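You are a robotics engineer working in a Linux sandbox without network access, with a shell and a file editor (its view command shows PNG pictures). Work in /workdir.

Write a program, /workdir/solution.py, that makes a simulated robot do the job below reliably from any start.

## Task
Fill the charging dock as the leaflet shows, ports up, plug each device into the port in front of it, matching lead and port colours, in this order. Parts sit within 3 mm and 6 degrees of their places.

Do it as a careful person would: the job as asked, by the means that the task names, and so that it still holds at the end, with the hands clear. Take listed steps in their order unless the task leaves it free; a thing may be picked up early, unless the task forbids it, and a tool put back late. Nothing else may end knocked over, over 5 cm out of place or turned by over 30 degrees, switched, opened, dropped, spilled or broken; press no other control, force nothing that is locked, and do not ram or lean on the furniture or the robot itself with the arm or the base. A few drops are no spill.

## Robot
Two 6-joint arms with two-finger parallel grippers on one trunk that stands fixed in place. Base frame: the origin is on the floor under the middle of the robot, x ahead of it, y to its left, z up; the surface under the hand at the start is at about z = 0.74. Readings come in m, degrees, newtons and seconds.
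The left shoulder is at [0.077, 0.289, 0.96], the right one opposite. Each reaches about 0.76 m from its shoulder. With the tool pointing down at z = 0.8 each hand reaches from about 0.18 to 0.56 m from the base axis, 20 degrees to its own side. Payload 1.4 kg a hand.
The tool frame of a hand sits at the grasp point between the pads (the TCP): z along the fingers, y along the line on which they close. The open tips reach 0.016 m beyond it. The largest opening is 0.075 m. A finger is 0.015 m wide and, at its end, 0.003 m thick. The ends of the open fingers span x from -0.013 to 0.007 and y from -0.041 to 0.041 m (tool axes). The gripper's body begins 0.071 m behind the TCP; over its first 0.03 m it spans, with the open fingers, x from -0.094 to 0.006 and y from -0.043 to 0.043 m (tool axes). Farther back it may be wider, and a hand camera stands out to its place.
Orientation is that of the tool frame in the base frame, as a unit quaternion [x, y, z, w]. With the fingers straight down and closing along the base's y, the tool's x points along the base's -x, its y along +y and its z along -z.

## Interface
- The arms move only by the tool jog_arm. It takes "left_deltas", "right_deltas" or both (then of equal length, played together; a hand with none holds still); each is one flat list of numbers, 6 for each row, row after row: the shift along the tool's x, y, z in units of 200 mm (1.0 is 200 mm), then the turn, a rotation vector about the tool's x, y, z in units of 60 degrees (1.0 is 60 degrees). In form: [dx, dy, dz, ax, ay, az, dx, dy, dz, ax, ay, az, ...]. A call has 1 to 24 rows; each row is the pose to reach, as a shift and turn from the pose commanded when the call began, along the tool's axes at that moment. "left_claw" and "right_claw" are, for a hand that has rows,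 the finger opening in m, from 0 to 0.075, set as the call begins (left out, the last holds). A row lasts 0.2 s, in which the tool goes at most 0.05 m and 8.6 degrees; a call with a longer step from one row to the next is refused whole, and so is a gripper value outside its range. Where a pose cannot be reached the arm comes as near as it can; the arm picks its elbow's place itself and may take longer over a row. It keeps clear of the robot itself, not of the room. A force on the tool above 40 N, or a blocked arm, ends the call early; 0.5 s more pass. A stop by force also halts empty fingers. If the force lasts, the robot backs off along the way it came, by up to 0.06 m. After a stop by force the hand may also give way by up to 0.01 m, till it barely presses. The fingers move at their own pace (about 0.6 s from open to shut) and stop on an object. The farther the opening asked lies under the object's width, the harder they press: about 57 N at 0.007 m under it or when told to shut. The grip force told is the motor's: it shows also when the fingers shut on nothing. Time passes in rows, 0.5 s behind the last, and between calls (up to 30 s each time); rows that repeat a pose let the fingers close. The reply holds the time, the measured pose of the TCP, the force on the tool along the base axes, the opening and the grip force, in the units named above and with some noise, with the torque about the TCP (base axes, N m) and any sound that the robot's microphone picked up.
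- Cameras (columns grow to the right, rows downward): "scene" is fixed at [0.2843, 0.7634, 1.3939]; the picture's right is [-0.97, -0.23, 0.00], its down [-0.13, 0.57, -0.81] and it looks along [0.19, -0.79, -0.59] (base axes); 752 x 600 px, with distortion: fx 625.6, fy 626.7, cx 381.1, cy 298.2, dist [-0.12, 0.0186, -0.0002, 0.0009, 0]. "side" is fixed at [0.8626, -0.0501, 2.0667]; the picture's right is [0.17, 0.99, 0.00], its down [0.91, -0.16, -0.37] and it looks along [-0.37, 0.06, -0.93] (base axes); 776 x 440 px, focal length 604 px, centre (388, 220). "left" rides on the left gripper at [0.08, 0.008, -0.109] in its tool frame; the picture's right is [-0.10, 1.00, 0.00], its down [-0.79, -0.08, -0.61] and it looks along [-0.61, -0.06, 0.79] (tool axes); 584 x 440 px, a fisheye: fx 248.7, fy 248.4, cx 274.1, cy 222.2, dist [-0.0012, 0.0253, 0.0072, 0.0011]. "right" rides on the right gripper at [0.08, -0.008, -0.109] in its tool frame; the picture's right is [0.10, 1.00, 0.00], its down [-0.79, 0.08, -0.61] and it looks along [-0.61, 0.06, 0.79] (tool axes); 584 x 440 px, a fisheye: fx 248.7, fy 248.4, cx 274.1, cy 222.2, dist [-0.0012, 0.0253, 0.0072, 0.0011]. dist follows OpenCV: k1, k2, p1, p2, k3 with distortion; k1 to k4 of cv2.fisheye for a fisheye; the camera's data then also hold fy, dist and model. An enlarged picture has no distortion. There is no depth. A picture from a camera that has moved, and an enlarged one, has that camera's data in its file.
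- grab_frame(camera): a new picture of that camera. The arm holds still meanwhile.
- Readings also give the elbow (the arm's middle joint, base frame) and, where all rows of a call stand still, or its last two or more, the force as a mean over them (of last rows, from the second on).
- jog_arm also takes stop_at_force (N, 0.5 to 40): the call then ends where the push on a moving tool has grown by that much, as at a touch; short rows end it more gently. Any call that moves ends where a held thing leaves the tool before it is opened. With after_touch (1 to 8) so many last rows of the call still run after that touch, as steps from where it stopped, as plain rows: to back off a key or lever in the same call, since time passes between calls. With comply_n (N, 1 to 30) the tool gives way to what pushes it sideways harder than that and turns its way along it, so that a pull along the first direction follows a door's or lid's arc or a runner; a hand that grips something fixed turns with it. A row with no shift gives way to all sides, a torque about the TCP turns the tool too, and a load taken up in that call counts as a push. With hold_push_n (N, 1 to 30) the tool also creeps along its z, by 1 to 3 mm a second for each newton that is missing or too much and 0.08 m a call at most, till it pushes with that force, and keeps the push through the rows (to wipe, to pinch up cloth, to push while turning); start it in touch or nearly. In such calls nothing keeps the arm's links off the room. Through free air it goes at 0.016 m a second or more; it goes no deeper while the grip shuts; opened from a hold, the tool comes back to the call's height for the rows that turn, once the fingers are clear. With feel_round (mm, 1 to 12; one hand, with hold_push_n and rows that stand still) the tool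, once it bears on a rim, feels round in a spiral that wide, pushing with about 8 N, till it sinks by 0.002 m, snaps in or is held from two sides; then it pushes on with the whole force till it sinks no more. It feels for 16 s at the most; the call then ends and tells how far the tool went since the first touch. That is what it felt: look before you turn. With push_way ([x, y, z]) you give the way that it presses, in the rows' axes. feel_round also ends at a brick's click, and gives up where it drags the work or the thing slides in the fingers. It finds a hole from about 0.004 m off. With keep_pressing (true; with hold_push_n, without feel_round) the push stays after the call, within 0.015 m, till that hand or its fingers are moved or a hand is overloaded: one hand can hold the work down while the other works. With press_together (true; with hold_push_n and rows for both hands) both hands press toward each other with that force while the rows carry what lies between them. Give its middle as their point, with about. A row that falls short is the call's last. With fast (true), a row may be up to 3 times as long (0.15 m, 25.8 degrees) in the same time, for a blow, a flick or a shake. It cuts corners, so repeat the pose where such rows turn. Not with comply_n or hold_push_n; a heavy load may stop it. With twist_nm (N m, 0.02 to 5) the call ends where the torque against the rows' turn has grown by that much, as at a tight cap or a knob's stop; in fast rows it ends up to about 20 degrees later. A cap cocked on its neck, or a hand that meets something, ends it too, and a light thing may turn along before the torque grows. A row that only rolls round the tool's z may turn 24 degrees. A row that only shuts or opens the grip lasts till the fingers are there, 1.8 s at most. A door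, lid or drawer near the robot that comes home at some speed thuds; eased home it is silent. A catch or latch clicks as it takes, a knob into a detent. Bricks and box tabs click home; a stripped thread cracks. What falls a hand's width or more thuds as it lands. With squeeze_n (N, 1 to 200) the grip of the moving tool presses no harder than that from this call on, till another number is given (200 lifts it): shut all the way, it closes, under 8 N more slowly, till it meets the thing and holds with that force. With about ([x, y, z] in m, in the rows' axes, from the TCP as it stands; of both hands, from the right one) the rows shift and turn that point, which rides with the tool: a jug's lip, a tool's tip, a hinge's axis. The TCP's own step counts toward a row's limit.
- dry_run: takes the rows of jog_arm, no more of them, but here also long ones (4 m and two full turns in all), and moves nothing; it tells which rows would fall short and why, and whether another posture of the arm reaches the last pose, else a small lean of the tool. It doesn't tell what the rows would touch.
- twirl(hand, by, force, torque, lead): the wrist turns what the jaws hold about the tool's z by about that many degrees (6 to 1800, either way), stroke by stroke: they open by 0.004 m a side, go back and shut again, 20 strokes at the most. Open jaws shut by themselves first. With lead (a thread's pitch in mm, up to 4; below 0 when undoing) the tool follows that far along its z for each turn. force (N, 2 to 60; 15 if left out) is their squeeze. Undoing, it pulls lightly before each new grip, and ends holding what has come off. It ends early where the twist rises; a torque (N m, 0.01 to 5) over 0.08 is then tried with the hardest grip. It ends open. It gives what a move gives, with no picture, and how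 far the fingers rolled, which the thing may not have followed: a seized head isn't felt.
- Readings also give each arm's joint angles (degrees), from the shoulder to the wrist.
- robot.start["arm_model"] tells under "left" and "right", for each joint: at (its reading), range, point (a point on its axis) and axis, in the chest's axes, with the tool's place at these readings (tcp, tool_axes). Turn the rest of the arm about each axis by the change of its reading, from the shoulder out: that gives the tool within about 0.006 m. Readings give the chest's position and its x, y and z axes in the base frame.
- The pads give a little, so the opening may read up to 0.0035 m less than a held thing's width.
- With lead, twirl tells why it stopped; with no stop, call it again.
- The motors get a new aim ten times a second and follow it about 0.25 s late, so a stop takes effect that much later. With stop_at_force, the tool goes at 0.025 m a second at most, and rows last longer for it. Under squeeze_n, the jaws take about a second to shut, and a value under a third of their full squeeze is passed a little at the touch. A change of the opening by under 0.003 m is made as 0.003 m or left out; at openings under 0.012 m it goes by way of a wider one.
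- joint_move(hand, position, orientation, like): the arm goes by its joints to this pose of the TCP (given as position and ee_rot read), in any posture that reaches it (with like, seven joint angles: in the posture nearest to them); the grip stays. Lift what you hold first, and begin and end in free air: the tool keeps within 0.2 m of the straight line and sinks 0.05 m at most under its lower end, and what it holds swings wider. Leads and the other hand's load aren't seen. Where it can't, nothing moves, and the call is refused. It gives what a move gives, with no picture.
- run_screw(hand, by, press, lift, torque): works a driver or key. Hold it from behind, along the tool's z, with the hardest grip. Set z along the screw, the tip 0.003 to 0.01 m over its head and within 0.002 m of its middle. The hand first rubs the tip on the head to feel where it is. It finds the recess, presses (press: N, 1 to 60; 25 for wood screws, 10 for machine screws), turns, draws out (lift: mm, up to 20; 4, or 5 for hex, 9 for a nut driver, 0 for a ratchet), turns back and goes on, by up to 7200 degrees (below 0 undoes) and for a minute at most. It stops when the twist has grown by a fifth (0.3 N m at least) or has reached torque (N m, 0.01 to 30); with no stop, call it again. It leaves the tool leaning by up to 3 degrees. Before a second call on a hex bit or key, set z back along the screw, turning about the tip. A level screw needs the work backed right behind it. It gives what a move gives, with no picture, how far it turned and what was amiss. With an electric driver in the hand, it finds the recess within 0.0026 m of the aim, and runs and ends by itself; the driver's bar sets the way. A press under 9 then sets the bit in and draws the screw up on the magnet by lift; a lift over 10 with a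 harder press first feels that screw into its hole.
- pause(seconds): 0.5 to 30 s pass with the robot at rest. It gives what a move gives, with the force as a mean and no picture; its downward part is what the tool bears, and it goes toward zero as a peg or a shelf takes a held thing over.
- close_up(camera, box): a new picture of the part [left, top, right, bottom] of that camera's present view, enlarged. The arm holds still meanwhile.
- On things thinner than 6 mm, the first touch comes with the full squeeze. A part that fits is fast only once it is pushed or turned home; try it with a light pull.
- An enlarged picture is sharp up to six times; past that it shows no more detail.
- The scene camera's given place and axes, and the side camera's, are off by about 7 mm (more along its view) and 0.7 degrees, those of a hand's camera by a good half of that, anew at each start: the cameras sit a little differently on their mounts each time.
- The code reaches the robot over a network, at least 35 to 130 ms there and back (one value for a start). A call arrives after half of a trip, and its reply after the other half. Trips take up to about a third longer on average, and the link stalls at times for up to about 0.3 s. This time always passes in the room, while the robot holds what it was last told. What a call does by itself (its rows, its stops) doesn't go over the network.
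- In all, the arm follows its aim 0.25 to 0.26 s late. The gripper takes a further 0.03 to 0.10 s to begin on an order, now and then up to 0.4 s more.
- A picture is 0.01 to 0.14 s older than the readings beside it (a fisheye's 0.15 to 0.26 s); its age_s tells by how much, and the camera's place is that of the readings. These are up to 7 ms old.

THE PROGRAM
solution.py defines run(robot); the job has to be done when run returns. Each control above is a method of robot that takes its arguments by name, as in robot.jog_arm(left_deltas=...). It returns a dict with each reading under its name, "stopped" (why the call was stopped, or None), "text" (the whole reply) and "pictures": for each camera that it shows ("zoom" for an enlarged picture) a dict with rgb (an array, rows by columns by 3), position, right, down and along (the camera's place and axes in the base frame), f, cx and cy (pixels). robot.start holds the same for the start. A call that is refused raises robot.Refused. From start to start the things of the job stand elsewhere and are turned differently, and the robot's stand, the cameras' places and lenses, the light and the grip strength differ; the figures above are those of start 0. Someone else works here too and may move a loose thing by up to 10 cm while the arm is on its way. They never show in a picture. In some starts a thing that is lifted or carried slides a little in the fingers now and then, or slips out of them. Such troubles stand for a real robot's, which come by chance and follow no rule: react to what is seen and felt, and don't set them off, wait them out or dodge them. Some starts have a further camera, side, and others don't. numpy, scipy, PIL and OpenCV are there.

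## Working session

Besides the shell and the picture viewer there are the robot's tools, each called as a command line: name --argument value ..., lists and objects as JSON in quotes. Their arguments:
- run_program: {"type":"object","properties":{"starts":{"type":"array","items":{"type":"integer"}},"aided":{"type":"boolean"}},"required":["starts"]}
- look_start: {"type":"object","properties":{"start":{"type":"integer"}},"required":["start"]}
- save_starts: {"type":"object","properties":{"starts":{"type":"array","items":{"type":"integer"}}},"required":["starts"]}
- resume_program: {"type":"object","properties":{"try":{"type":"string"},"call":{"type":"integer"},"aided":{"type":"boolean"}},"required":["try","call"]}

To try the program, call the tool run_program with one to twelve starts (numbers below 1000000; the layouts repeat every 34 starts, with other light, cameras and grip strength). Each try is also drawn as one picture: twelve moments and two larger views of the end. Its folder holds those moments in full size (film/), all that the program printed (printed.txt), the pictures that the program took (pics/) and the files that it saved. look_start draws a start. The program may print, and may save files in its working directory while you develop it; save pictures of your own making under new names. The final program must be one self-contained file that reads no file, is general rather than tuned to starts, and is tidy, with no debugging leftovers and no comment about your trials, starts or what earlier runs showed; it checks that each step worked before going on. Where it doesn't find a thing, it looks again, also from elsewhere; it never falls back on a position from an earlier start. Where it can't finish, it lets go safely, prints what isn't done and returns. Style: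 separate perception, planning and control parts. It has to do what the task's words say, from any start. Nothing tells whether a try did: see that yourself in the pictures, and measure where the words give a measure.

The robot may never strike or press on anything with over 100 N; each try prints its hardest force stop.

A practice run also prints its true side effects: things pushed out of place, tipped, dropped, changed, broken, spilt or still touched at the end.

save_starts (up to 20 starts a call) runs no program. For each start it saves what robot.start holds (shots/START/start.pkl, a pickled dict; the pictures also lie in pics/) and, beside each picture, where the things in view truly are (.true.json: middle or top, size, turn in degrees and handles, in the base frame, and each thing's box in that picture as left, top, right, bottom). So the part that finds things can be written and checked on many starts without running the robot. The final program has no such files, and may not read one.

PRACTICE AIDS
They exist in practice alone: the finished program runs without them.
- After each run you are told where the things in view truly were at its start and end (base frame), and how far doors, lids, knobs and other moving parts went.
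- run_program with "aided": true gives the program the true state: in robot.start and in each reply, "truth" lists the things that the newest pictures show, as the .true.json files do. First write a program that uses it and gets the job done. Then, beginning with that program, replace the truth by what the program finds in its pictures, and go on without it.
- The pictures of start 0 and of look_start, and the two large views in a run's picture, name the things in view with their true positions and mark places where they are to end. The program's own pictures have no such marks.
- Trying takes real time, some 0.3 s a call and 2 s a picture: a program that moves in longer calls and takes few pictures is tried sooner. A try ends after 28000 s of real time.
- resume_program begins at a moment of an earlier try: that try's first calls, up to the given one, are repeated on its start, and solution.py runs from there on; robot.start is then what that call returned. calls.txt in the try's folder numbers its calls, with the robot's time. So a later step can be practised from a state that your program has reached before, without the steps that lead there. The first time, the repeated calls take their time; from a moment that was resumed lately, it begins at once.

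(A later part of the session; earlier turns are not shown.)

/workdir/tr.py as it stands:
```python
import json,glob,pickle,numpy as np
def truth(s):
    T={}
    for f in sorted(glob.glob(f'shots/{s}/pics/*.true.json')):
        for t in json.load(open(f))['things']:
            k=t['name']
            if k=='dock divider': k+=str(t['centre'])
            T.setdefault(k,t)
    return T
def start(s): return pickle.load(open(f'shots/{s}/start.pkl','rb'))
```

```bash
cd /workdir; python3 -c "
from tr import *
for s in range(34):
    T=truth(s); S=start(s)
    o=f'{s:2d} '
    for c in ['red','white','blue','yellow']:
      for w in ['wide','narrow']:
        t=T.get(f'{w} {c} plug'); o+=(f\"{c[0]}{w[0]} {t['centre'][0]:.2f},{t['centre'][1]:.2f},{(t['centre'][2]-t['foot_top_z'][0])*1000:.0f} y{t['yaw']:.0f} t{t['tilt']}|\" if t else '--|')
    print(o)
for s in range(0,34,3):
    S=start(s); print(s,S['left_position'],S['right_position'],S['chest position'],S['left_ee_rot'],S['right_ee_rot'], S['pictures']['left']['rgb'].shape,S['pictures']['left']['f'],S['pictures']['left']['model'])
"

```

```text
 0 rw 0.27,-0.18,4 y-24 t90|rn 0.28,-0.19,4 y-16 t90|ww 0.58,-0.13,4 y2 t90|wn 0.62,-0.13,4 y2 t90|--|--|--|--|
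 1 rw 0.35,-0.12,4 y-26 t90|rn 0.39,-0.13,4 y-26 t90|ww 0.66,-0.16,4 y-33 t90|wn 0.69,-0.19,4 y-34 t90|--|--|--|--|
 2 rw 0.32,-0.10,4 y-30 t90|rn 0.35,-0.12,4 y-30 t90|ww 0.64,-0.14,4 y-11 t90|wn 0.67,-0.15,4 y-9 t90|--|--|--|--|
 3 rw 0.27,-0.19,4 y-33 t90|rn 0.30,-0.21,4 y-33 t90|ww 0.56,-0.19,4 y-25 t90|wn 0.59,-0.20,4 y-25 t90|--|--|--|--|
 4 rw 0.28,-0.20,4 y-16 t90|rn 0.31,-0.21,4 y-16 t90|ww 0.68,-0.21,4 y-21 t90|wn 0.71,-0.23,4 y-21 t90|--|--|--|--|
 5 rw 0.41,-0.40,4 y-17 t90|rn 0.44,-0.41,4 y-17 t90|ww 0.67,-0.43,4 y-3 t90|wn 0.71,-0.44,4 y-4 t90|--|--|--|--|
 6 rw 0.38,-0.45,4 y-17 t90|rn 0.42,-0.46,4 y-17 t90|ww 0.66,-0.34,4 y-12 t90|wn 0.70,-0.35,4 y-12 t90|--|--|--|--|
 7 rw 0.30,-0.29,4 y-11 t90|rn 0.34,-0.30,4 y-11 t90|ww 0.64,-0.33,4 y20 t90|wn 0.67,-0.32,4 y20 t90|--|--|--|--|
 8 rw 0.38,-0.37,4 y-37 t90|rn 0.41,-0.39,4 y-37 t90|ww 0.68,-0.31,4 y18 t90|wn 0.71,-0.30,4 y18 t90|--|--|--|--|
 9 rw 0.34,-0.21,4 y-7 t90|rn 0.38,-0.22,4 y-7 t90|ww 0.63,-0.28,4 y-15 t90|wn 0.67,-0.29,4 y-18 t90|--|--|--|--|
10 rw 0.32,-0.20,4 y32 t90|rn 0.35,-0.19,4 y28 t90|ww 0.67,-0.17,4 y0 t90|wn 0.71,-0.17,4 y0 t90|--|--|--|--|
11 rw 0.39,-0.24,4 y28 t90|rn 0.42,-0.22,4 y25 t90|ww 0.59,-0.11,4 y0 t90|wn 0.62,-0.12,4 y0 t90|--|--|--|--|
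12 rw 0.33,-0.25,4 y-25 t90|rn 0.36,-0.27,4 y-25 t90|ww 0.71,-0.31,4 y-39 t90|wn 0.74,-0.33,4 y-39 t90|--|--|--|--|
13 rw 0.33,-0.32,4 y0 t90|rn 0.36,-0.32,4 y0 t90|ww 0.71,-0.20,4 y-7 t90|wn 0.75,-0.21,4 y-7 t90|--|--|--|--|
14 rw 0.31,-0.21,4 y25 t90|rn 0.34,-0.19,4 y25 t90|ww 0.68,-0.31,4 y11 t90|wn 0.72,-0.31,4 y10 t90|--|--|--|--|
15 rw 0.42,-0.30,4 y-8 t90|rn 0.46,-0.31,4 y-8 t90|ww 0.67,-0.37,4 y9 t90|wn 0.70,-0.36,4 y9 t90|--|--|--|--|
16 rw 0.39,-0.32,4 y26 t90|rn 0.42,-0.30,4 y24 t90|ww 0.53,-0.25,4 y-6 t90|wn 0.57,-0.26,4 y-6 t90|--|--|--|--|
17 rw 0.33,-0.20,4 y-8 t90|rn 0.37,-0.21,4 y-8 t90|ww 0.68,-0.25,4 y-23 t90|wn 0.71,-0.26,4 y-23 t90|--|--|--|--|
18 rw 0.27,-0.19,4 y19 t90|rn 0.30,-0.18,4 y19 t90|ww 0.68,-0.15,4 y-36 t90|wn 0.71,-0.17,4 y-36 t90|--|--|--|--|
19 rw 0.31,-0.21,4 y-23 t90|rn 0.34,-0.23,4 y-23 t90|ww 0.60,-0.36,4 y6 t90|wn 0.64,-0.36,4 y6 t90|--|--|--|--|
20 rw 0.29,-0.16,4 y-27 t90|rn 0.32,-0.18,4 y-27 t90|ww 0.65,-0.12,4 y1 t90|wn 0.68,-0.12,4 y1 t90|--|--|--|--|
21 rw 0.39,-0.25,4 y-9 t90|rn 0.42,-0.26,4 y-9 t90|ww 0.63,-0.21,4 y-9 t90|wn 0.67,-0.22,4 y-9 t90|--|--|--|--|
22 rw 0.32,-0.32,4 y-35 t90|rn 0.35,-0.34,4 y-35 t90|ww 0.60,-0.20,4 y-21 t90|wn 0.63,-0.22,4 y-21 t90|--|--|--|--|
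23 rw 0.34,-0.31,8 y-53 t90|rn 0.39,-0.33,7 y61 t87|ww 0.62,-0.32,4 y-8 t90|wn 0.66,-0.33,4 y-8 t90|--|--|--|--|
24 rw 0.39,-0.16,4 y-20 t90|rn 0.43,-0.18,4 y-20 t90|ww 0.68,-0.16,4 y9 t90|wn 0.72,-0.15,4 y9 t90|--|--|--|--|
25 rw 0.31,-0.27,4 y-11 t90|rn 0.35,-0.28,4 y-11 t90|ww 0.67,-0.22,4 y4 t90|wn 0.70,-0.22,4 y4 t90|--|--|--|--|
26 rw 0.35,-0.29,4 y5 t90|rn 0.39,-0.29,4 y5 t90|ww 0.64,-0.37,4 y27 t90|wn 0.67,-0.36,4 y26 t90|--|--|--|--|
27 rw 0.28,-0.23,4 y-26 t90|rn 0.31,-0.24,4 y-26 t90|ww 0.70,-0.27,4 y2 t90|wn 0.74,-0.26,4 y2 t90|--|--|--|--|
28 rw 0.42,-0.26,4 y-19 t90|rn 0.46,-0.28,4 y-19 t90|ww 0.72,-0.29,4 y13 t90|wn 0.76,-0.28,4 y13 t90|--|--|--|--|
29 rw 0.35,-0.30,4 y16 t90|rn 0.39,-0.29,4 y16 t90|ww 0.62,-0.23,4 y17 t90|wn 0.66,-0.22,4 y17 t90|--|--|--|--|
30 rw 0.30,-0.16,4 y28 t90|rn 0.33,-0.14,4 y28 t90|ww 0.66,-0.18,4 y-30 t90|wn 0.69,-0.20,4 y-31 t90|--|--|--|--|
31 rw 0.33,-0.30,4 y-23 t90|rn 0.36,-0.32,4 y-24 t90|ww 0.73,-0.29,4 y-30 t90|wn 0.76,-0.31,4 y-30 t90|--|--|--|--|
32 rw 0.35,-0.24,4 y24 t90|rn 0.39,-0.22,4 y24 t90|ww 0.70,-0.26,4 y-10 t90|wn 0.74,-0.27,4 y-10 t90|--|--|--|--|
33 rw 0.31,-0.08,4 y-30 t90|rn 0.34,-0.10,4 y-30 t90|ww 0.54,-0.15,4 y32 t90|wn 0.57,-0.13,4 y32 t90|--|--|--|--|
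0 [0.3175, 0.103, 0.9684] [0.2979, -0.1511, 0.9681] [0.0001, -0.0001, 0.9601] [0.001, 1.0, -0.003, 0.0] [0.0, 1.0, 0.002, 0.0] (440, 584, 3) 248.7 fisheye
3 [0.3147, 0.1127, 0.9682] [0.2384, -0.4871, 1.0016] [0.0002, 0.0001, 0.9602] [0.001, 1.0, 0.002, 0.001] [0.002, 1.0, -0.004, -0.001] (440, 584, 3) 248.7 fisheye
6 [0.3023, 0.3875, 0.9648] [0.1962, -0.5209, 0.9676] [-0.0001, 0.0001, 0.9601] [-0.001, 1.0, 0.004, -0.003] [0.002, 1.0, -0.004, -0.002] (440, 584, 3) 248.7 fisheye
9 [0.2819, 0.4348, 0.9683] [0.3246, -0.2248, 1.0178] [0.0001, 0.0001, 0.9599] [-0.001, 1.0, 0.001, 0.001] [-0.001, 1.0, 0.003, 0.0] (440, 584, 3) 248.7 fisheye
12 [0.2903, 0.4172, 0.9671] [0.3294, -0.217, 0.9682] [0.0, 0.0001, 0.96] [-0.002, 1.0, 0.005, 0.0] [-0.001, 1.0, 0.003, 0.0] (440, 584, 3) 248.7 fisheye
15 [0.2825, 0.433, 0.9669] [0.3312, -0.2144, 0.9682] [0.0001, 0.0001, 0.9599] [-0.001, 1.0, 0.004, -0.003] [-0.001, 1.0, 0.002, 0.0] (440, 584, 3) 248.7 fisheye
18 [0.2964, 0.1524, 0.9681] [0.3155, -0.1054, 0.9687] [0.0001, -0.0, 0.9601] [0.002, 1.0, -0.002, -0.001] [-0.001, 1.0, 0.0, -0.003] (440, 584, 3) 248.7 fisheye
21 [0.26, 0.4641, 0.9676] [0.2611, -0.4594, 0.9666] [0.0001, -0.0, 0.9601] [-0.001, 1.0, 0.004, 0.001] [0.001, 1.0, -0.003, -0.002] (440, 584, 3) 248.7 fisheye
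24 [0.3027, 0.1421, 0.9681] [0.3486, -0.1832, 0.9684] [-0.0, 0.0, 0.9602] [0.002, 1.0, 0.0, 0.002] [-0.002, 1.0, 0.001, -0.003] (440, 584, 3) 248.7 fisheye
27 [0.2861, 0.4221, 0.9981] [0.3396, -0.2015, 0.9682] [0.0001, -0.0, 0.96] [-0.001, 1.0, 0.004, 0.0] [-0.001, 1.0, 0.002, 0.0] (440, 584, 3) 248.7 fisheye
30 [0.2535, 0.4698, 0.9677] [0.2684, -0.4555, 0.9681] [-0.0001, 0.0, 0.96] [-0.002, 1.0, 0.005, -0.002] [0.003, 1.0, -0.005, 0.001] (440, 584, 3) 248.7 fisheye
33 [0.2571, 0.4681, 0.9919] [0.2996, -0.1472, 0.9683] [0.0001, -0.0, 0.9599] [-0.002, 1.0, 0.006, -0.001] [-0.001, 1.0, 0.002, -0.001] (440, 584, 3) 248.7 fisheye
```

```bash
cd /workdir; python3 -c "
from PIL import Image
for g in range(3):
    W=Image.new('RGB',(1600,1200))
    for i in range(12):
        s=g*12+i
        if s>33: break
        im=Image.open(f'shots/{s}/pics/000_side.png')
        im.thumbnail((533,300))
        W.paste(im,((i%3)*533,(i//3)*300))
    W.save(f'pics/s{g}.png')
im=Image.open('shots/5/pics/000_scene.png').crop((320,150,570,330)).resize((1250,900),Image.LANCZOS).save('pics/leaf.png')
"
```

```text
(no output)
```

View /workdir/pics/s0.png

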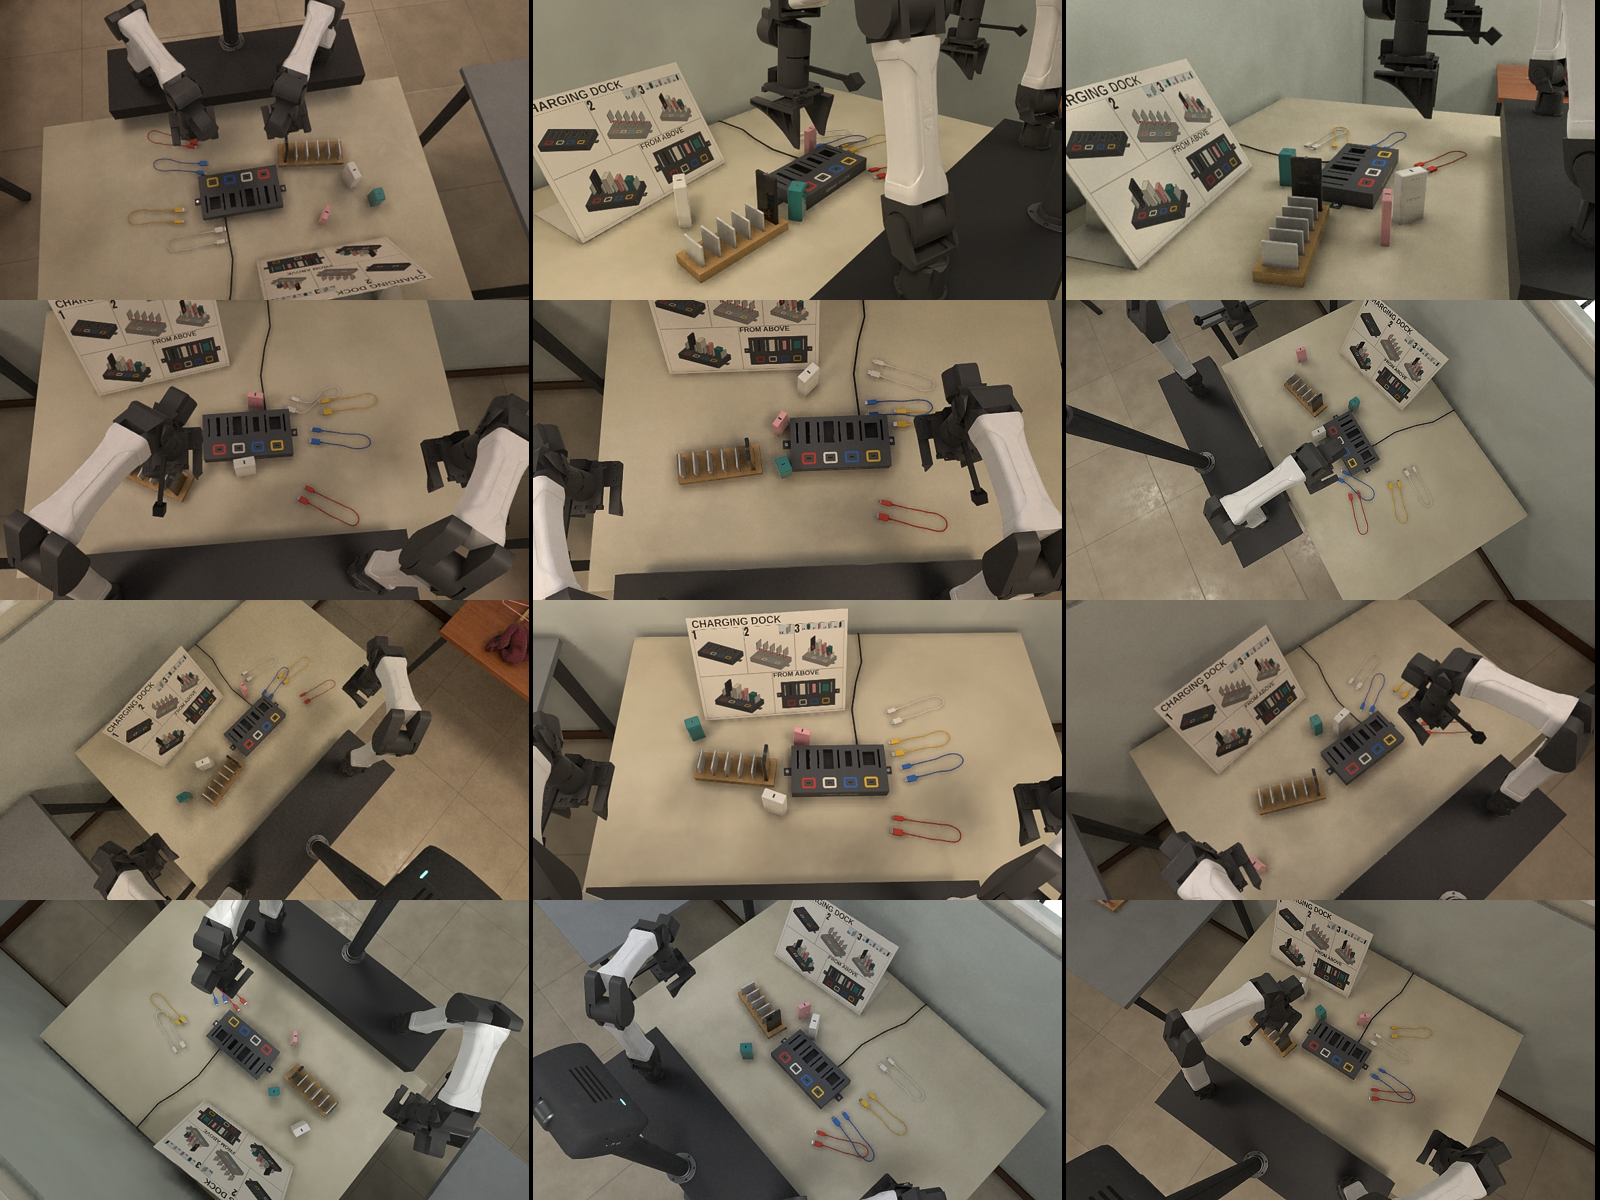

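look_start --start 23

```text
t: 0.0
left_position: [0.2821, 0.4281, 0.9662]
left_ee_rot: [-0.001, 1.0, 0.003, 0.0]
left_ft_force: [0.7, 0.6, -0.6]
left_moment: [-0.01, -0.01, 0.02]
left_width: 0.075
left_finger_force: 0.1
left_joint angles: [-25.6, 5.0, 0.0, 102.5, 72.4, 90.3, -25.4]
left_elbow: [0.099, 0.3192, 1.223]
right_position: [0.2337, -0.4898, 1.0021]
right_ee_rot: [0.002, 1.0, -0.005, 0.0]
right_ft_force: [0.6, 0.2, 0.0]
right_moment: [-0.05, -0.03, -0.01]
right_width: 0.075
right_finger_force: 0.0
right_joint angles: [-40.8, 3.4, 0.0, 96.0, 80.1, 90.4, -40.7]
right_elbow: [0.0869, -0.323, 1.2239]
chest position: [-0.0, -0.0, 0.9601]
chest axes: [[1.0, -0.0002, 0.0], [0.0002, 1.0, 0.0], [0.0, 0.0, 1.0]]
pictures: runs/003_start23/pics/000_scene.png, runs/003_start23/pics/000_right.png, runs/003_start23/pics/000_left.png, runs/003_start23/pics/000_side.png
```

```bash
cd /workdir; cat > solution.py <<'E'
import numpy as np
def run(robot):
    p=robot.start['pictures']['side']; print(p['rgb'].shape)
    h,w=p['rgb'].shape[:2]
    k=w/533
    for b in [(140,0,330,130),(245,135,370,205),(345,85,445,175),(150,120,270,215),(340,200,440,250)]:
        r=robot.close_up(camera='side',box=[int(x*k) for x in b])
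        print({a:(c.shape if a=='rgb' else c) for a,c in r['pictures']['zoom'].items()})
    print(r.keys())
    print([m for m in dir(robot) if not m.startswith('_')])
    for b in [(330,240,490,400),(270,230,440,320)]:
        r=robot.close_up(camera='scene',box=list(b))
    print(robot.start.get('truth'))
E
```

```text
(no output)
```

run_program --starts '[7]' --aided true

```text
start 7: the program ran to its end; ended at 0 s after 7 calls; force stops 0; side effects: none; picture: runs/004_start7/film.png
truly, at the start (base frame, m): dock divider middle [0.497, 0.225, 0.775], turned -97.0 degrees; dock divider middle [0.492, 0.189, 0.775], turned -97.0 degrees; dock divider middle [0.488, 0.153, 0.775], turned -97.0 degrees; dock divider middle [0.484, 0.118, 0.775], turned -97.0 degrees; dock divider middle [0.48, 0.082, 0.775], turned -97.0 degrees; small phone middle [0.475, 0.046, 0.807], turned -97.0 degrees; big battery pack middle [0.373, 0.024, 0.792], turned -21.0 degrees; slim battery pack middle [0.562, -0.051, 0.786], turned 163.0 degrees; pocket speaker middle [0.601, 0.253, 0.78], turned 21.0 degrees; short red lead middle [0.304, -0.393, 0.742]; wide red plug middle [0.303, -0.291, 0.744], turned -11.0 degrees; narrow red plug middle [0.34, -0.3, 0.744], turned -11.0 degrees; short white lead middle [0.688, -0.42, 0.742]; wide white plug middle [0.636, -0.333, 0.744], turned 20.0 degrees; narrow white plug middle [0.672, -0.321, 0.744], turned 20.0 degrees; short blue lead middle [0.495, -0.441, 0.742]
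truly, at the end (base frame, m): dock divider middle [0.497, 0.225, 0.775], turned -97.0 degrees; dock divider middle [0.492, 0.189, 0.775], turned -97.0 degrees; dock divider middle [0.488, 0.153, 0.775], turned -97.0 degrees; dock divider middle [0.484, 0.118, 0.775], turned -97.0 degrees; dock divider middle [0.48, 0.082, 0.775], turned -97.0 degrees; small phone middle [0.475, 0.046, 0.807], turned -97.0 degrees; big battery pack middle [0.373, 0.024, 0.792], turned -21.0 degrees; slim battery pack middle [0.562, -0.051, 0.786], turned 163.0 degrees; pocket speaker middle [0.601, 0.253, 0.78], turned 21.0 degrees; short red lead middle [0.304, -0.393, 0.742]; wide red plug middle [0.303, -0.291, 0.744], turned -11.0 degrees; narrow red plug middle [0.34, -0.3, 0.744], turned -11.0 degrees; short white lead middle [0.688, -0.42, 0.742]; wide white plug middle [0.636, -0.333, 0.744], turned 20.0 degrees; narrow white plug middle [0.672, -0.321, 0.744], turned 20.0 degrees; short blue lead middle [0.495, -0.441, 0.742]
s own', 'truth', 'pictures'])
['Refused', 'start']
[{'name': 'dock divider', 'centre': [0.497, 0.225, 0.775], 'size': [0.005, 0.056, 0.06], 'yaw': -97.0, 'tilt': 0, 'foot_top_z': [0.745, 0.805]}, {'name': 'dock divider', 'centre': [0.492, 0.189, 0.775], 'size': [0.005, 0.056, 0.06], 'yaw': -97.0, 'tilt': 0, 'foot_top_z': [0.745, 0.805]}, {'name': 'dock divider', 'centre': [0.488, 0.153, 0.775], 'size': [0.005, 0.056, 0.06], 'yaw': -97.0, 'tilt': 0, 'foot_top_z': [0.745, 0.805]}, {'name': 'dock divider', 'centre': [0.484, 0.118, 0.775], 'size': [0.005, 0.056, 0.06], 'yaw': -97.0, 'tilt': 0, 'foot_top_z': [0.745, 0.805]}, {'name': 'dock divider', 'centre': [0.48, 0.082, 0.775], 'size': [0.005, 0.056, 0.06], 'yaw': -97.0, 'tilt': 0, 'foot_top_z': [0.745, 0.805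]}, {'name': 'small phone', 'centre': [0.475, 0.046, 0.807], 'size': [0.01, 0.059, 0.124], 'yaw': -97.0, 'tilt': 0, 'foot_top_z': [0.745, 0.869]}, {'name': 'big battery pack', 'centre': [0.373, 0.024, 0.792], 'size': [0.026, 0.058, 0.104], 'yaw': -21.0, 'tilt': 0, 'foot_top_z': [0.74, 0.844]}, {'name': 'slim battery pack', 'centre': [0.562, -0.051, 0.786], 'size': [0.017, 0.046, 0.092], 'yaw': 163.0, 'tilt': 0, 'foot_top_z': [0.74, 0.832]}, {'name': 'pocket speaker', 'centre': [0.601, 0.253, 0.78], 'size': [0.032, 0.04, 0.08], 'yaw': 21.0, 'tilt': 0, 'foot_top_z': [0.74, 0.82]}, {'name': 'short red lead', 'centre': [0.304, -0.393, 0.742], 'corners': [[0.337, -0.32, 0.744], [0.299, -0.312, 0.744], [0.277, -0.451, 0.742], [0.306, -0.457, 0.742]], 'top_z': 0.744}, {'name': 'wide red plug', 'centre': [0.303, -0.291, 0.744], 'size': [0.017, 0.009, 0.035], 'yaw': -11.0, 'tilt': 90, 'foot_top_z': [0.74, 0.749]}, {'name': 'narrow red plug', 'centre': [0.34, -0.3, 0.744], 'size': [0.013, 0.008, 0.032], 'yaw': -11.0, 'tilt': 90, 'foot_top_z': [0.74, 0.748]}, {'name': 'short white lead', 'centre': [0.688, -0.42, 0.742], 'corners': [[0.723, -0.478, 0.742], [0.679, -0.34, 0.744], [0.643, -0.353, 0.744], [0.7, -0.487, 0.742]], 'top_z': 0.744}, {'name': 'wide white plug', 'centre': [0.636, -0.333, 0.744], 'size': [0.017, 0.009, 0.035], 'yaw': 20.0, 'tilt': 90, 'foot_top_z': [0.74, 0.749]}, {'name': 'narrow white plug', 'centre': [0.672, -0.321, 0.744], 'size': [0.013, 0.008, 0.032], 'yaw': 20.0, 'tilt': 90, 'foot_top_z': [0.74, 0.748]}, {'name': 'short blue lead', 'centre': [0.495, -0.441, 0.742], 'corners': [[0.525, -0.499, 0.742], [0.494, -0.361, 0.744], [0.457, -0.37, 0.744], [0.5, -0.507, 0.742]], 'top_z': 0.744}]
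```

```bash
cd /workdir; ls -R runs/004_start7; head -c 3000 runs/004_start7/printed.txt; cat runs/004_start7/calls.txt
```

```text
runs/004_start7:
calls.txt
film
film.png
pics
printed.txt
solution.py

runs/004_start7/film:
00_0s.png
01_0s.png
02_0s.png
03_0s.png
04_0s.png
05_0s.png
06_0s.png
07_0s.png
08_0s.png
09_0s.png
10_0s.png
11_0s.png

runs/004_start7/pics:
000_left.json
000_left.png
000_right.json
000_right.png
000_scene.json
000_scene.png
000_side.json
000_side.png
001_zoom.json
001_zoom.png
002_zoom.json
002_zoom.png
003_zoom.json
003_zoom.png
004_zoom.json
004_zoom.png
005_zoom.json
005_zoom.png
006_zoom.json
006_zoom.png
007_zoom.json
007_zoom.png
(440, 776, 3)
{'position': array([ 0.0389, -0.0239,  1.7799]), 'right': array([-0.0312, -0.9995,  0.    ]), 'down': array([-0.9002,  0.0281, -0.4347]), 'along': array([ 0.4344, -0.0136, -0.9006]), 'f': 1375.8, 'cx': 496.3, 'cy': 512.2, 'age_s': 0.067, 'rgb': (440, 776, 3)}
{'position': array([ 0.0389, -0.0239,  1.7799]), 'right': array([-0.0312, -0.9995,  0.    ]), 'down': array([-0.9002,  0.0281, -0.4347]), 'along': array([ 0.4344, -0.0136, -0.9006]), 'f': 2519.8, 'cx': 136.4, 'cy': 104.9, 'age_s': 0.06, 'rgb': (440, 776, 3)}
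{'position': array([ 0.0389, -0.0239,  1.7799]), 'right': array([-0.0312, -0.9995,  0.    ]), 'down': array([-0.9002,  0.0281, -0.4347]), 'along': array([ 0.4344, -0.0136, -0.9006]), 'f': 1984.9, 'cx': -238.4, 'cy': 325.8, 'age_s': 0.053, 'rgb': (440, 776, 3)}
{'position': array([ 0.0389, -0.0239,  1.7799]), 'right': array([-0.0312, -0.9995,  0.    ]), 'down': array([-0.9002,  0.0281, -0.4347]), 'along': array([ 0.4344, -0.0136, -0.9006]), 'f': 1870.7, 'cx': 649.2, 'cy': 145.6, 'age_s': 0.056, 'rgb': (440, 776, 3)}
{'position': array([ 0.0389, -0.0239,  1.7799]), 'right': array([-0.0312, -0.9995,  0.    ]), 'down': array([-0.9002,  0.0281, -0.4347]), 'along': array([ 0.4344, -0.0136, -0.9006]), 'f': 3162.7, 'cx': -572.6, 'cy': -352.6, 'age_s': 0.049, 'rgb': (440, 776, 3)}
dict_keys(['stopped', 'text', '5.35 times; it has an f, cx and cy of its own', 'truth', 'pictures'])
['Refused', 'start']
[{'name': 'dock divider', 'centre': [0.497, 0.225, 0.775], 'size': [0.005, 0.056, 0.06], 'yaw': -97.0, 'tilt': 0, 'foot_top_z': [0.745, 0.805]}, {'name': 'dock divider', 'centre': [0.492, 0.189, 0.775], 'size': [0.005, 0.056, 0.06], 'yaw': -97.0, 'tilt': 0, 'foot_top_z': [0.745, 0.805]}, {'name': 'dock divider', 'centre': [0.488, 0.153, 0.775], 'size': [0.005, 0.056, 0.06], 'yaw': -97.0, 'tilt': 0, 'foot_top_z': [0.745, 0.805]}, {'name': 'dock divider', 'centre': [0.484, 0.118, 0.775], 'size': [0.005, 0.056, 0.06], 'yaw': -97.0, 'tilt': 0, 'foot_top_z': [0.745, 0.805]}, {'name': 'dock divider', 'centre': [0.48, 0.082, 0.775], 'size': [0.005, 0.056, 0.06], 'yaw': -97.0, 'tilt': 0, 'foot_top_z': [0.745, 0.805]}, {'name': 'small phone', 'centre': [0.475, 0.046, 0.807], 'size': [0.01, 0.059, 0.124], 'yaw': -97.0, 'tilt': 0, 'foot_top_z': [0.745, 0.869]}, {'name': 'big battery pack', 'centre':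 [0.373, 0.024, 0.792], 'size': [0.026, 0.058, 0.104], 'yaw': -21.0, 'tilt': 0, 'foot_top_z': [0.74, 0.844]}, {'name': 'slim battery pack', 'centre': [0.562, -0.051, 0.786], 'size': [0.017, 0.046, 0.092], 'yaw': 163.0, 'tilt': 0, 'foot_top_z': [0.74, 0.832]}, {'name': 'pocket speaker', 'centre': [0.601, 0.253, 0.78], 'size': [0.032, 0.04, 0.08], 'yaw': 21.0, 'tilt': 0, 'foot_top_z': [0.74, 0.82]}, {'name': 'short red lead', 'centre': [0.304, -0.393, 0.742], 'corners': [[0.337, -0.32, 0.744], [0.299, -0.312, 0.744], [0.277, -0.451, 0.742], [0.306, -0.457, 0.742]], 'top_z': 0.744}, {'name': 'wide red plug', 'centre': [0.303, -0.291, 0.744], 'size': [0.0171 0.1 s close_up
2 0.1 s close_up
3 0.2 s close_up
4 0.3 s close_up
5 0.3 s close_up
6 0.4 s close_up
7 0.5 s close_up
```

View /workdir/runs/004_start7/film.png

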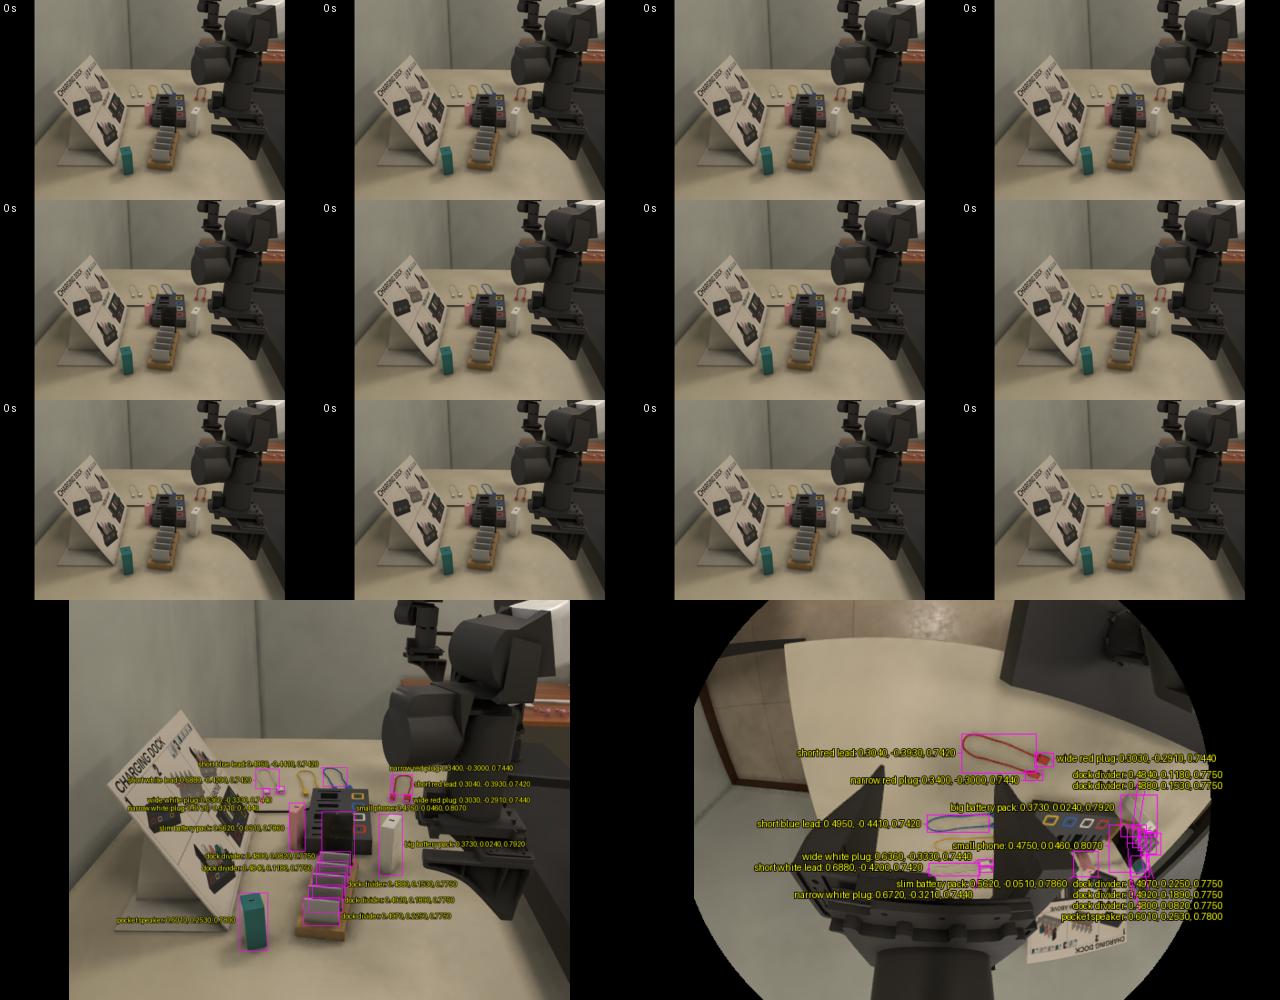

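```bash
cd /workdir; cat > mont.py <<'E'
import sys
from PIL import Image, ImageDraw
def mont(files,out,cols=2,w=776,label=True):
    ims=[Image.open(f).convert('RGB') for f in files]
    ims=[i.resize((w,int(i.height*w/i.width)),Image.LANCZOS) for i in ims]
    h=max(i.height for i in ims)
    W=Image.new('RGB',(w*cols,h*((len(ims)+cols-1)//cols)))
    for k,i in enumerate(ims):
        if label: ImageDraw.Draw(i).text((3,3),files[k].split('/')[-1],fill=(255,255,0))
        W.paste(i,((k%cols)*w,(k//cols)*h))
    W.save(out)
if __name__=='__main__':
    mont(sys.argv[4:],sys.argv[1],int(sys.argv[2]),int(sys.argv[3]))
E
python3 mont.py pics/a.png 2 776 runs/004_start7/pics/00[1-6]_zoom.png
```

```text
(no output)
```

View /workdir/pics/a.png

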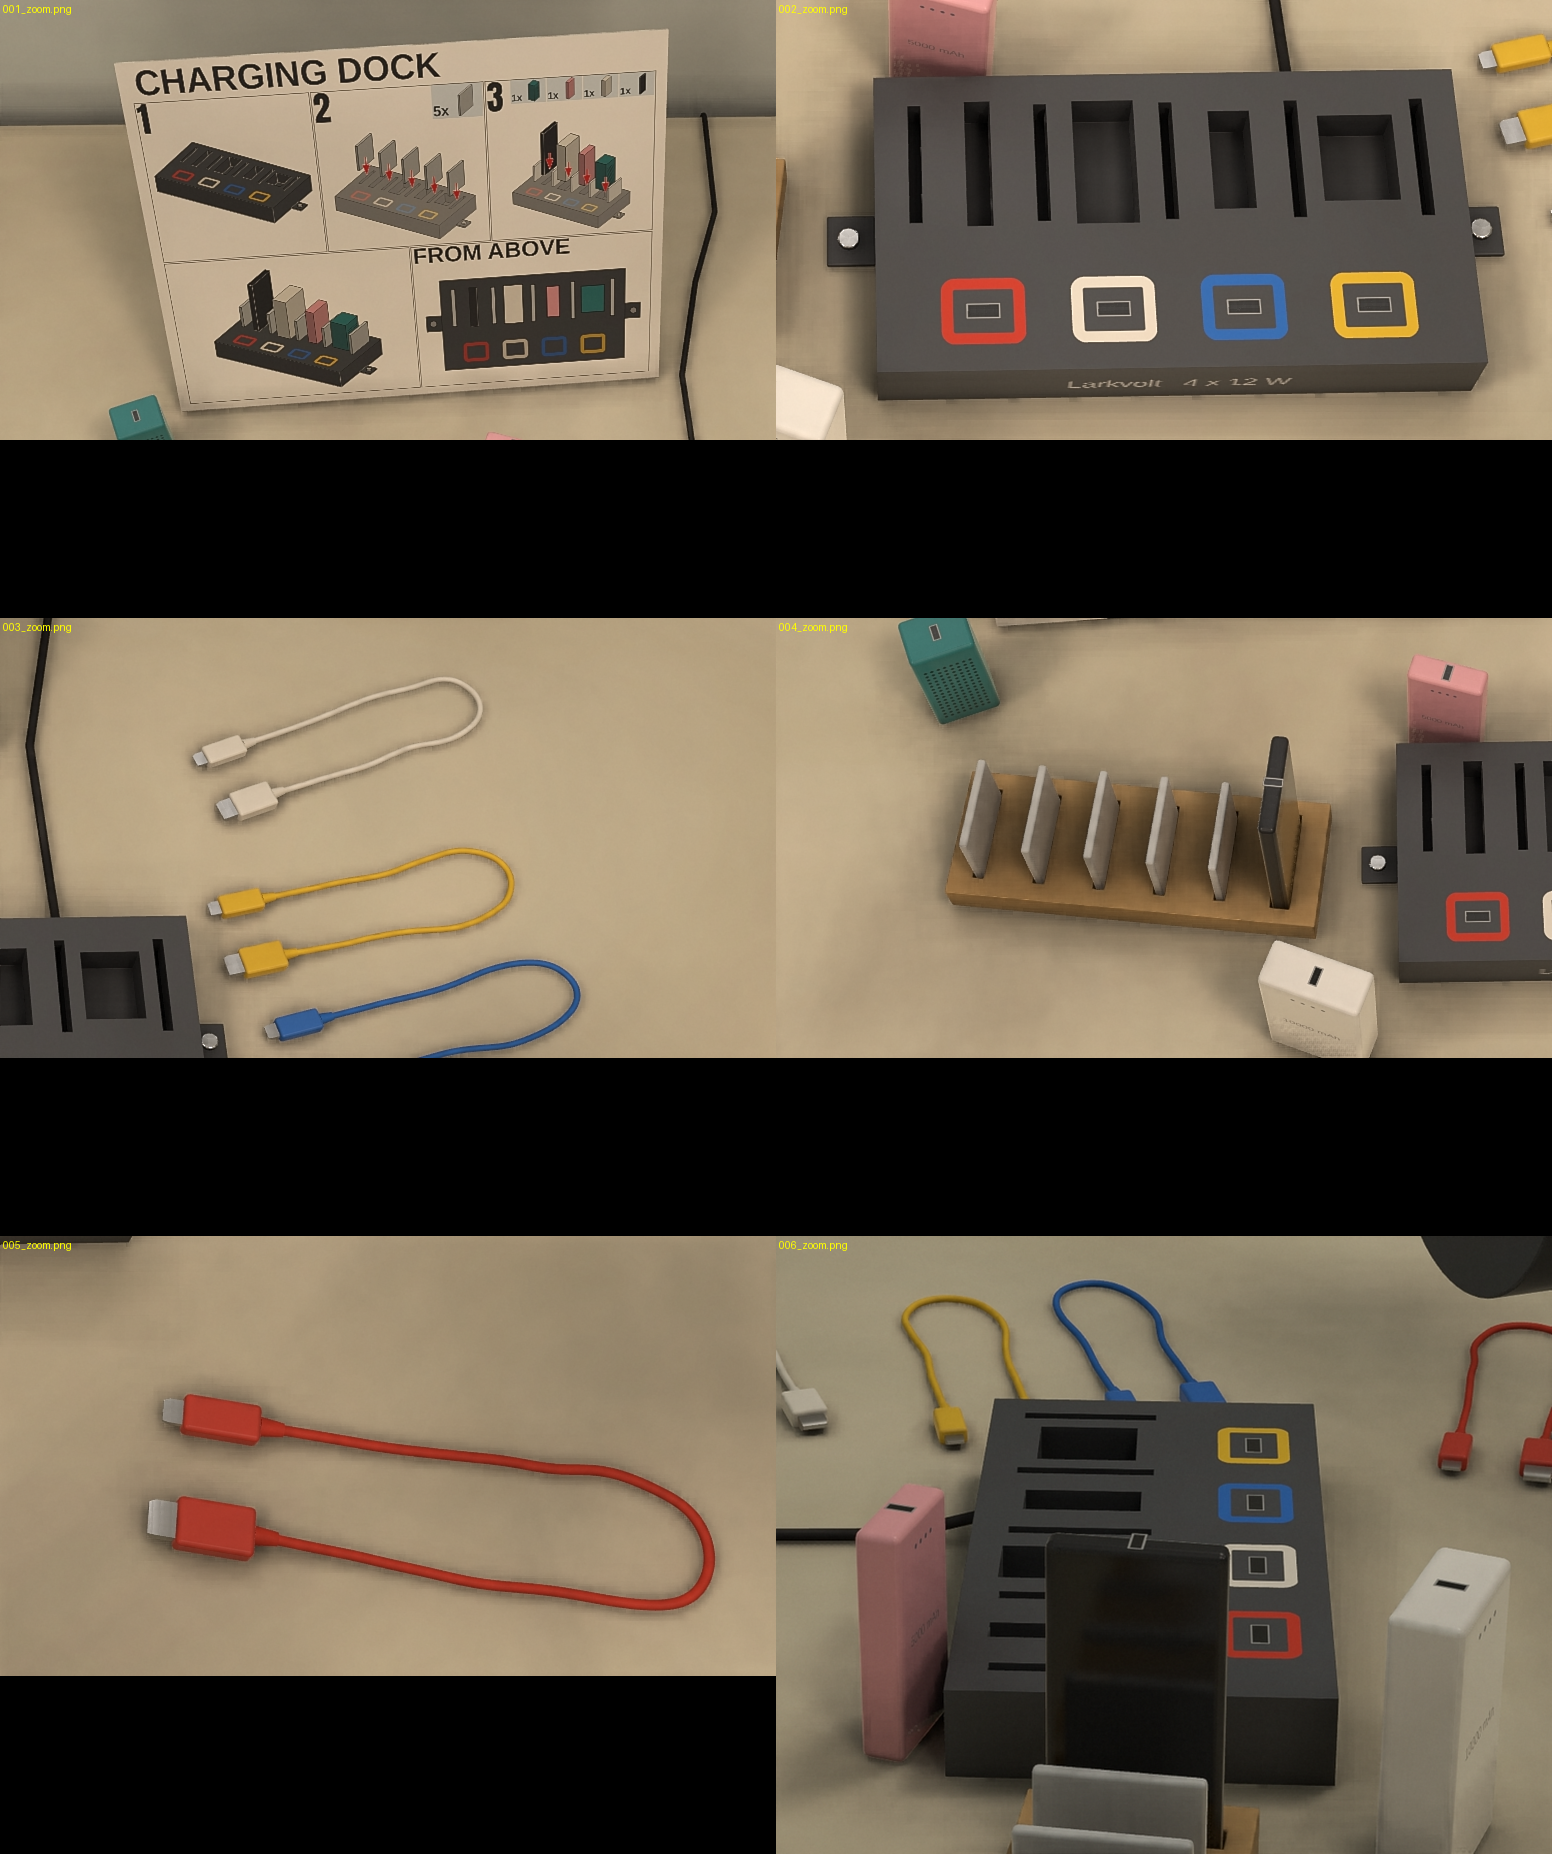

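```bash
cd /workdir; cat > cam.py <<'E'
import numpy as np, cv2, json
from PIL import Image
def load(path):
    d=json.load(open(path.replace('.png','.json'))); d['rgb']=np.array(Image.open(path).convert('RGB')); return d
def Rof(c):
    R=np.array([c['right'],c['down'],c['along']],float).T
    u,_,v=np.linalg.svd(R); return u@v
def rays(c,uv):
    uv=np.asarray(uv,float).reshape(-1,1,2)
    K=np.array([[c['f'],0,c['cx']],[0,c.get('fy',c['f']),c['cy']],[0,0,1]])
    m=c.get('model')
    if m=='fisheye': n=cv2.fisheye.undistortPoints(uv,K,np.array(c['dist'],float))
    elif m: n=cv2.undistortPoints(uv,K,np.array(c['dist'],float))
    else: n=cv2.undistortPoints(uv,K,None)
    n=n.reshape(-1,2); return np.c_[n,np.ones(len(n))]@Rof(c).T
def plane(c,uv,z):
    r=rays(c,uv); p=np.array(c['position']); return p+r*((z-p[2])/r[:,2])[:,None]
def proj(c,P):
    X=(np.asarray(P,float).reshape(-1,3)-np.array(c['position']))@Rof(c)
    K=np.array([[c['f'],0,c['cx']],[0,c.get('fy',c['f']),c['cy']],[0,0,1]])
    m=c.get('model')
    if m=='fisheye': return cv2.fisheye.projectPoints(X.reshape(-1,1,3),np.zeros(3),np.zeros(3),K,np.array(c['dist'],float))[0].reshape(-1,2)
    return cv2.projectPoints(X,np.zeros(3),np.zeros(3),K,np.array(c['dist'],float) if m else None)[0].reshape(-1,2)
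def top(c,x0,x1,y0,y1,z,res):
    xs=np.arange(x1,x0,-res); ys=np.arange(y1,y0,-res)
    X,Y=np.meshgrid(xs,ys,indexing='ij')
    uv=proj(c,np.c_[X.ravel(),Y.ravel(),np.full(X.size,z)]).astype(np.float32).reshape(*X.shape,2)
    return cv2.remap(c['rgb'],uv[...,0],uv[...,1],cv2.INTER_CUBIC)
E
python3 -c "
from cam import *
c=load('runs/004_start7/pics/002_zoom.png')
print(plane(c,[(97,78),(675,69),(712,361),(102,371)],0.77))
print(plane(c,[(102,399),(697,389)],0.74))
print(plane(c,[(207,311),(338,309),(468,307),(598,304)],0.77))
"; python3 - <<'E'
from tr import *
S=start(0)
for s in (0,7,20):
  S=start(s)
  for h in ('left','right'):
    m=S['arm_model'][h]; P=np.array(m['point']); print(h,m['at'],np.round(np.linalg.norm(np.diff(P,axis=0),axis=1),4),np.round(P[0],4),np.linalg.norm(P[-1]-m['tcp']))
E
```

```text
[[ 0.53996398 -0.02193033  0.77      ]
 [ 0.53638306 -0.28091793  0.77      ]
 [ 0.39786779 -0.27942344  0.77      ]
 [ 0.40146151 -0.0206655   0.77      ]]
[[ 0.39940253 -0.02024502  0.74      ]
 [ 0.39590092 -0.27881808  0.74      ]]
[[ 0.42718985 -0.06628232  0.77      ]
 [ 0.42635346 -0.12239929  0.77      ]
 [ 0.42552982 -0.17812954  0.77      ]
 [ 0.42516263 -0.23395181  0.77      ]]
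left [33.04, 19.26, 0.0, 84.6, 75.93, 89.72, 32.92] [0.0455 0.     0.264  0.2522 0.084  0.0529] [ 0.06    0.3    -0.0409] 0.1382884666195992
right [27.75, 10.1, 0.0, 96.27, 73.49, 89.81, 27.73] [0.0455 0.     0.264  0.2522 0.0839 0.053 ] [ 0.06   -0.3    -0.0409] 0.13825621143370015
left [-21.09, 5.62, 0.0, 101.67, 72.61, 90.38, -20.95] [0.0455 0.     0.264  0.2522 0.0838 0.0529] [ 0.06    0.3    -0.0409] 0.1381313143353092
right [-45.44, 2.9, 0.0, 94.22, 82.59, 90.43, -45.31] [0.0455 0.     0.264  0.2523 0.0839 0.053 ] [ 0.06   -0.3    -0.0409] 0.13816457577830865
left [31.8, 17.06, 0.0, 87.56, 75.24, 89.71, 31.66] [0.0455 0.     0.264  0.2523 0.0839 0.053 ] [ 0.06    0.3    -0.0409] 0.13819319809599892
right [-35.43, 3.7, 0.0, 94.39, 81.54, 90.49, -35.3] [0.0455 0.     0.264  0.2522 0.0839 0.053 ] [ 0.06   -0.3    -0.0409] 0.13819801011592028
```

```bash
cd /workdir; cat > solution.py <<'E'
import numpy as np, pickle, time
from scipy.spatial.transform import Rotation as Rot
DOWN=np.diag([-1.,1,-1])
def ori(yaw=0,pitch=0,roll=0):
    return Rot.from_euler('ZYX',[yaw,-pitch,roll],degrees=True).as_matrix()@DOWN
LOG=[]
class B:
    def __init__(s,robot):
        s.r=robot; s.last=dict(robot.start); s.cmd={h:s.pose(h) for h in('left','right')}
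    def pose(s,h): return np.array(s.last[h+'_position']),Rot.from_quat(s.last[h+'_ee_rot']).as_matrix()
    def take(s,r,tag):
        s.last.update({k:v for k,v in r.items() if k!='pictures'})
        LOG.append((tag,{k:v for k,v in r.items() if k!='pictures'},{k:{a:b for a,b in v.items() if a!='rgb'} for k,v in r.get('pictures',{}).items()},dict(s.cmd)))
        return r
    def go(s,h,p,R,step=0.03,**kw):
        p0,R0=s.cmd[h]; d=R0.T@(np.array(p)-p0); w=Rot.from_matrix(R0.T@R).as_rotvec(degrees=True)
        n=int(max(1,np.ceil(np.linalg.norm(d)/step),np.ceil(np.linalg.norm(w)/7)))
        rows=[np.r_[d/0.2,w/60]*k/n for k in range(1,n+1)]
        s.cmd[h]=(np.array(p,float),R)
        r=s.take(s.r.jog_arm(**{h+'_deltas':[float(x) for x in np.ravel(rows)]},**kw),'go '+h)
        q,Q=s.pose(h)
        print(h,'t',r['t'],'err mm',np.round((q-p)*1000,1),'deg',np.round(Rot.from_matrix(Q@R.T).as_rotvec(degrees=True),2),r[h+'_ft_force'],r['stopped'],list(r.get('pictures',{})))
        return r
def run(robot):
    b=B(robot)
    r=b.go('left',[0.36,0.15,1.0],ori()); print(r['text'])
    r=b.go('right',[0.36,-0.15,0.96],ori(),right_claw=0.075)
    r=b.take(robot.grab_frame(camera='right'),'grab'); print(r['text'])
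    r=b.go('right',[0.46,-0.15,0.88],ori())
    r=b.take(robot.grab_frame(camera='right'),'grab')
    r=b.take(robot.close_up(camera='right',box=[170,110,390,276]),'zoom'); print(r['text']); print({a:c for a,c in r['pictures']['zoom'].items() if a!='rgb'})
    r=b.take(robot.close_up(camera='right',box=[60,60,260,260]),'zoom'); print(r['text']); print({a:c for a,c in r['pictures']['zoom'].items() if a!='rgb'})
    b.take(robot.close_up(camera='scene',box=[270,120,500,400]),'zoom')
    r=b.go('right',[0.46,-0.15,0.84],ori(),right_claw=0.005)
    r=b.take(robot.grab_frame(camera='right'),'grab')
    r=b.take(robot.close_up(camera='right',box=[170,110,390,276]),'zoom')
    r=b.go('right',[0.43,-0.15,0.82],ori(0,40),right_claw=0.017)
    r=b.take(robot.grab_frame(camera='right'),'grab')
    r=b.take(robot.close_up(camera='right',box=[170,110,390,276]),'zoom')
    b.take(robot.close_up(camera='scene',box=[270,120,500,400]),'zoom')
    p=np.array([0.43,-0.15,0.82])
    for ax in range(3):
        for k in [1,2,3,4,5,6,7,8,7,6,5,4,3,2,1,0]:
            b.go('right',p+np.eye(3)[ax]*k*0.001,ori(0,40))
    r=b.take(robot.pause(seconds=1),'pause'); print(r['text'])
    print(robot.dry_run(right_deltas=[0,0,2,0,0,0])['text'])
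    pickle.dump(LOG,open('log.pkl','wb'))
E
```

```text
(no output)
```

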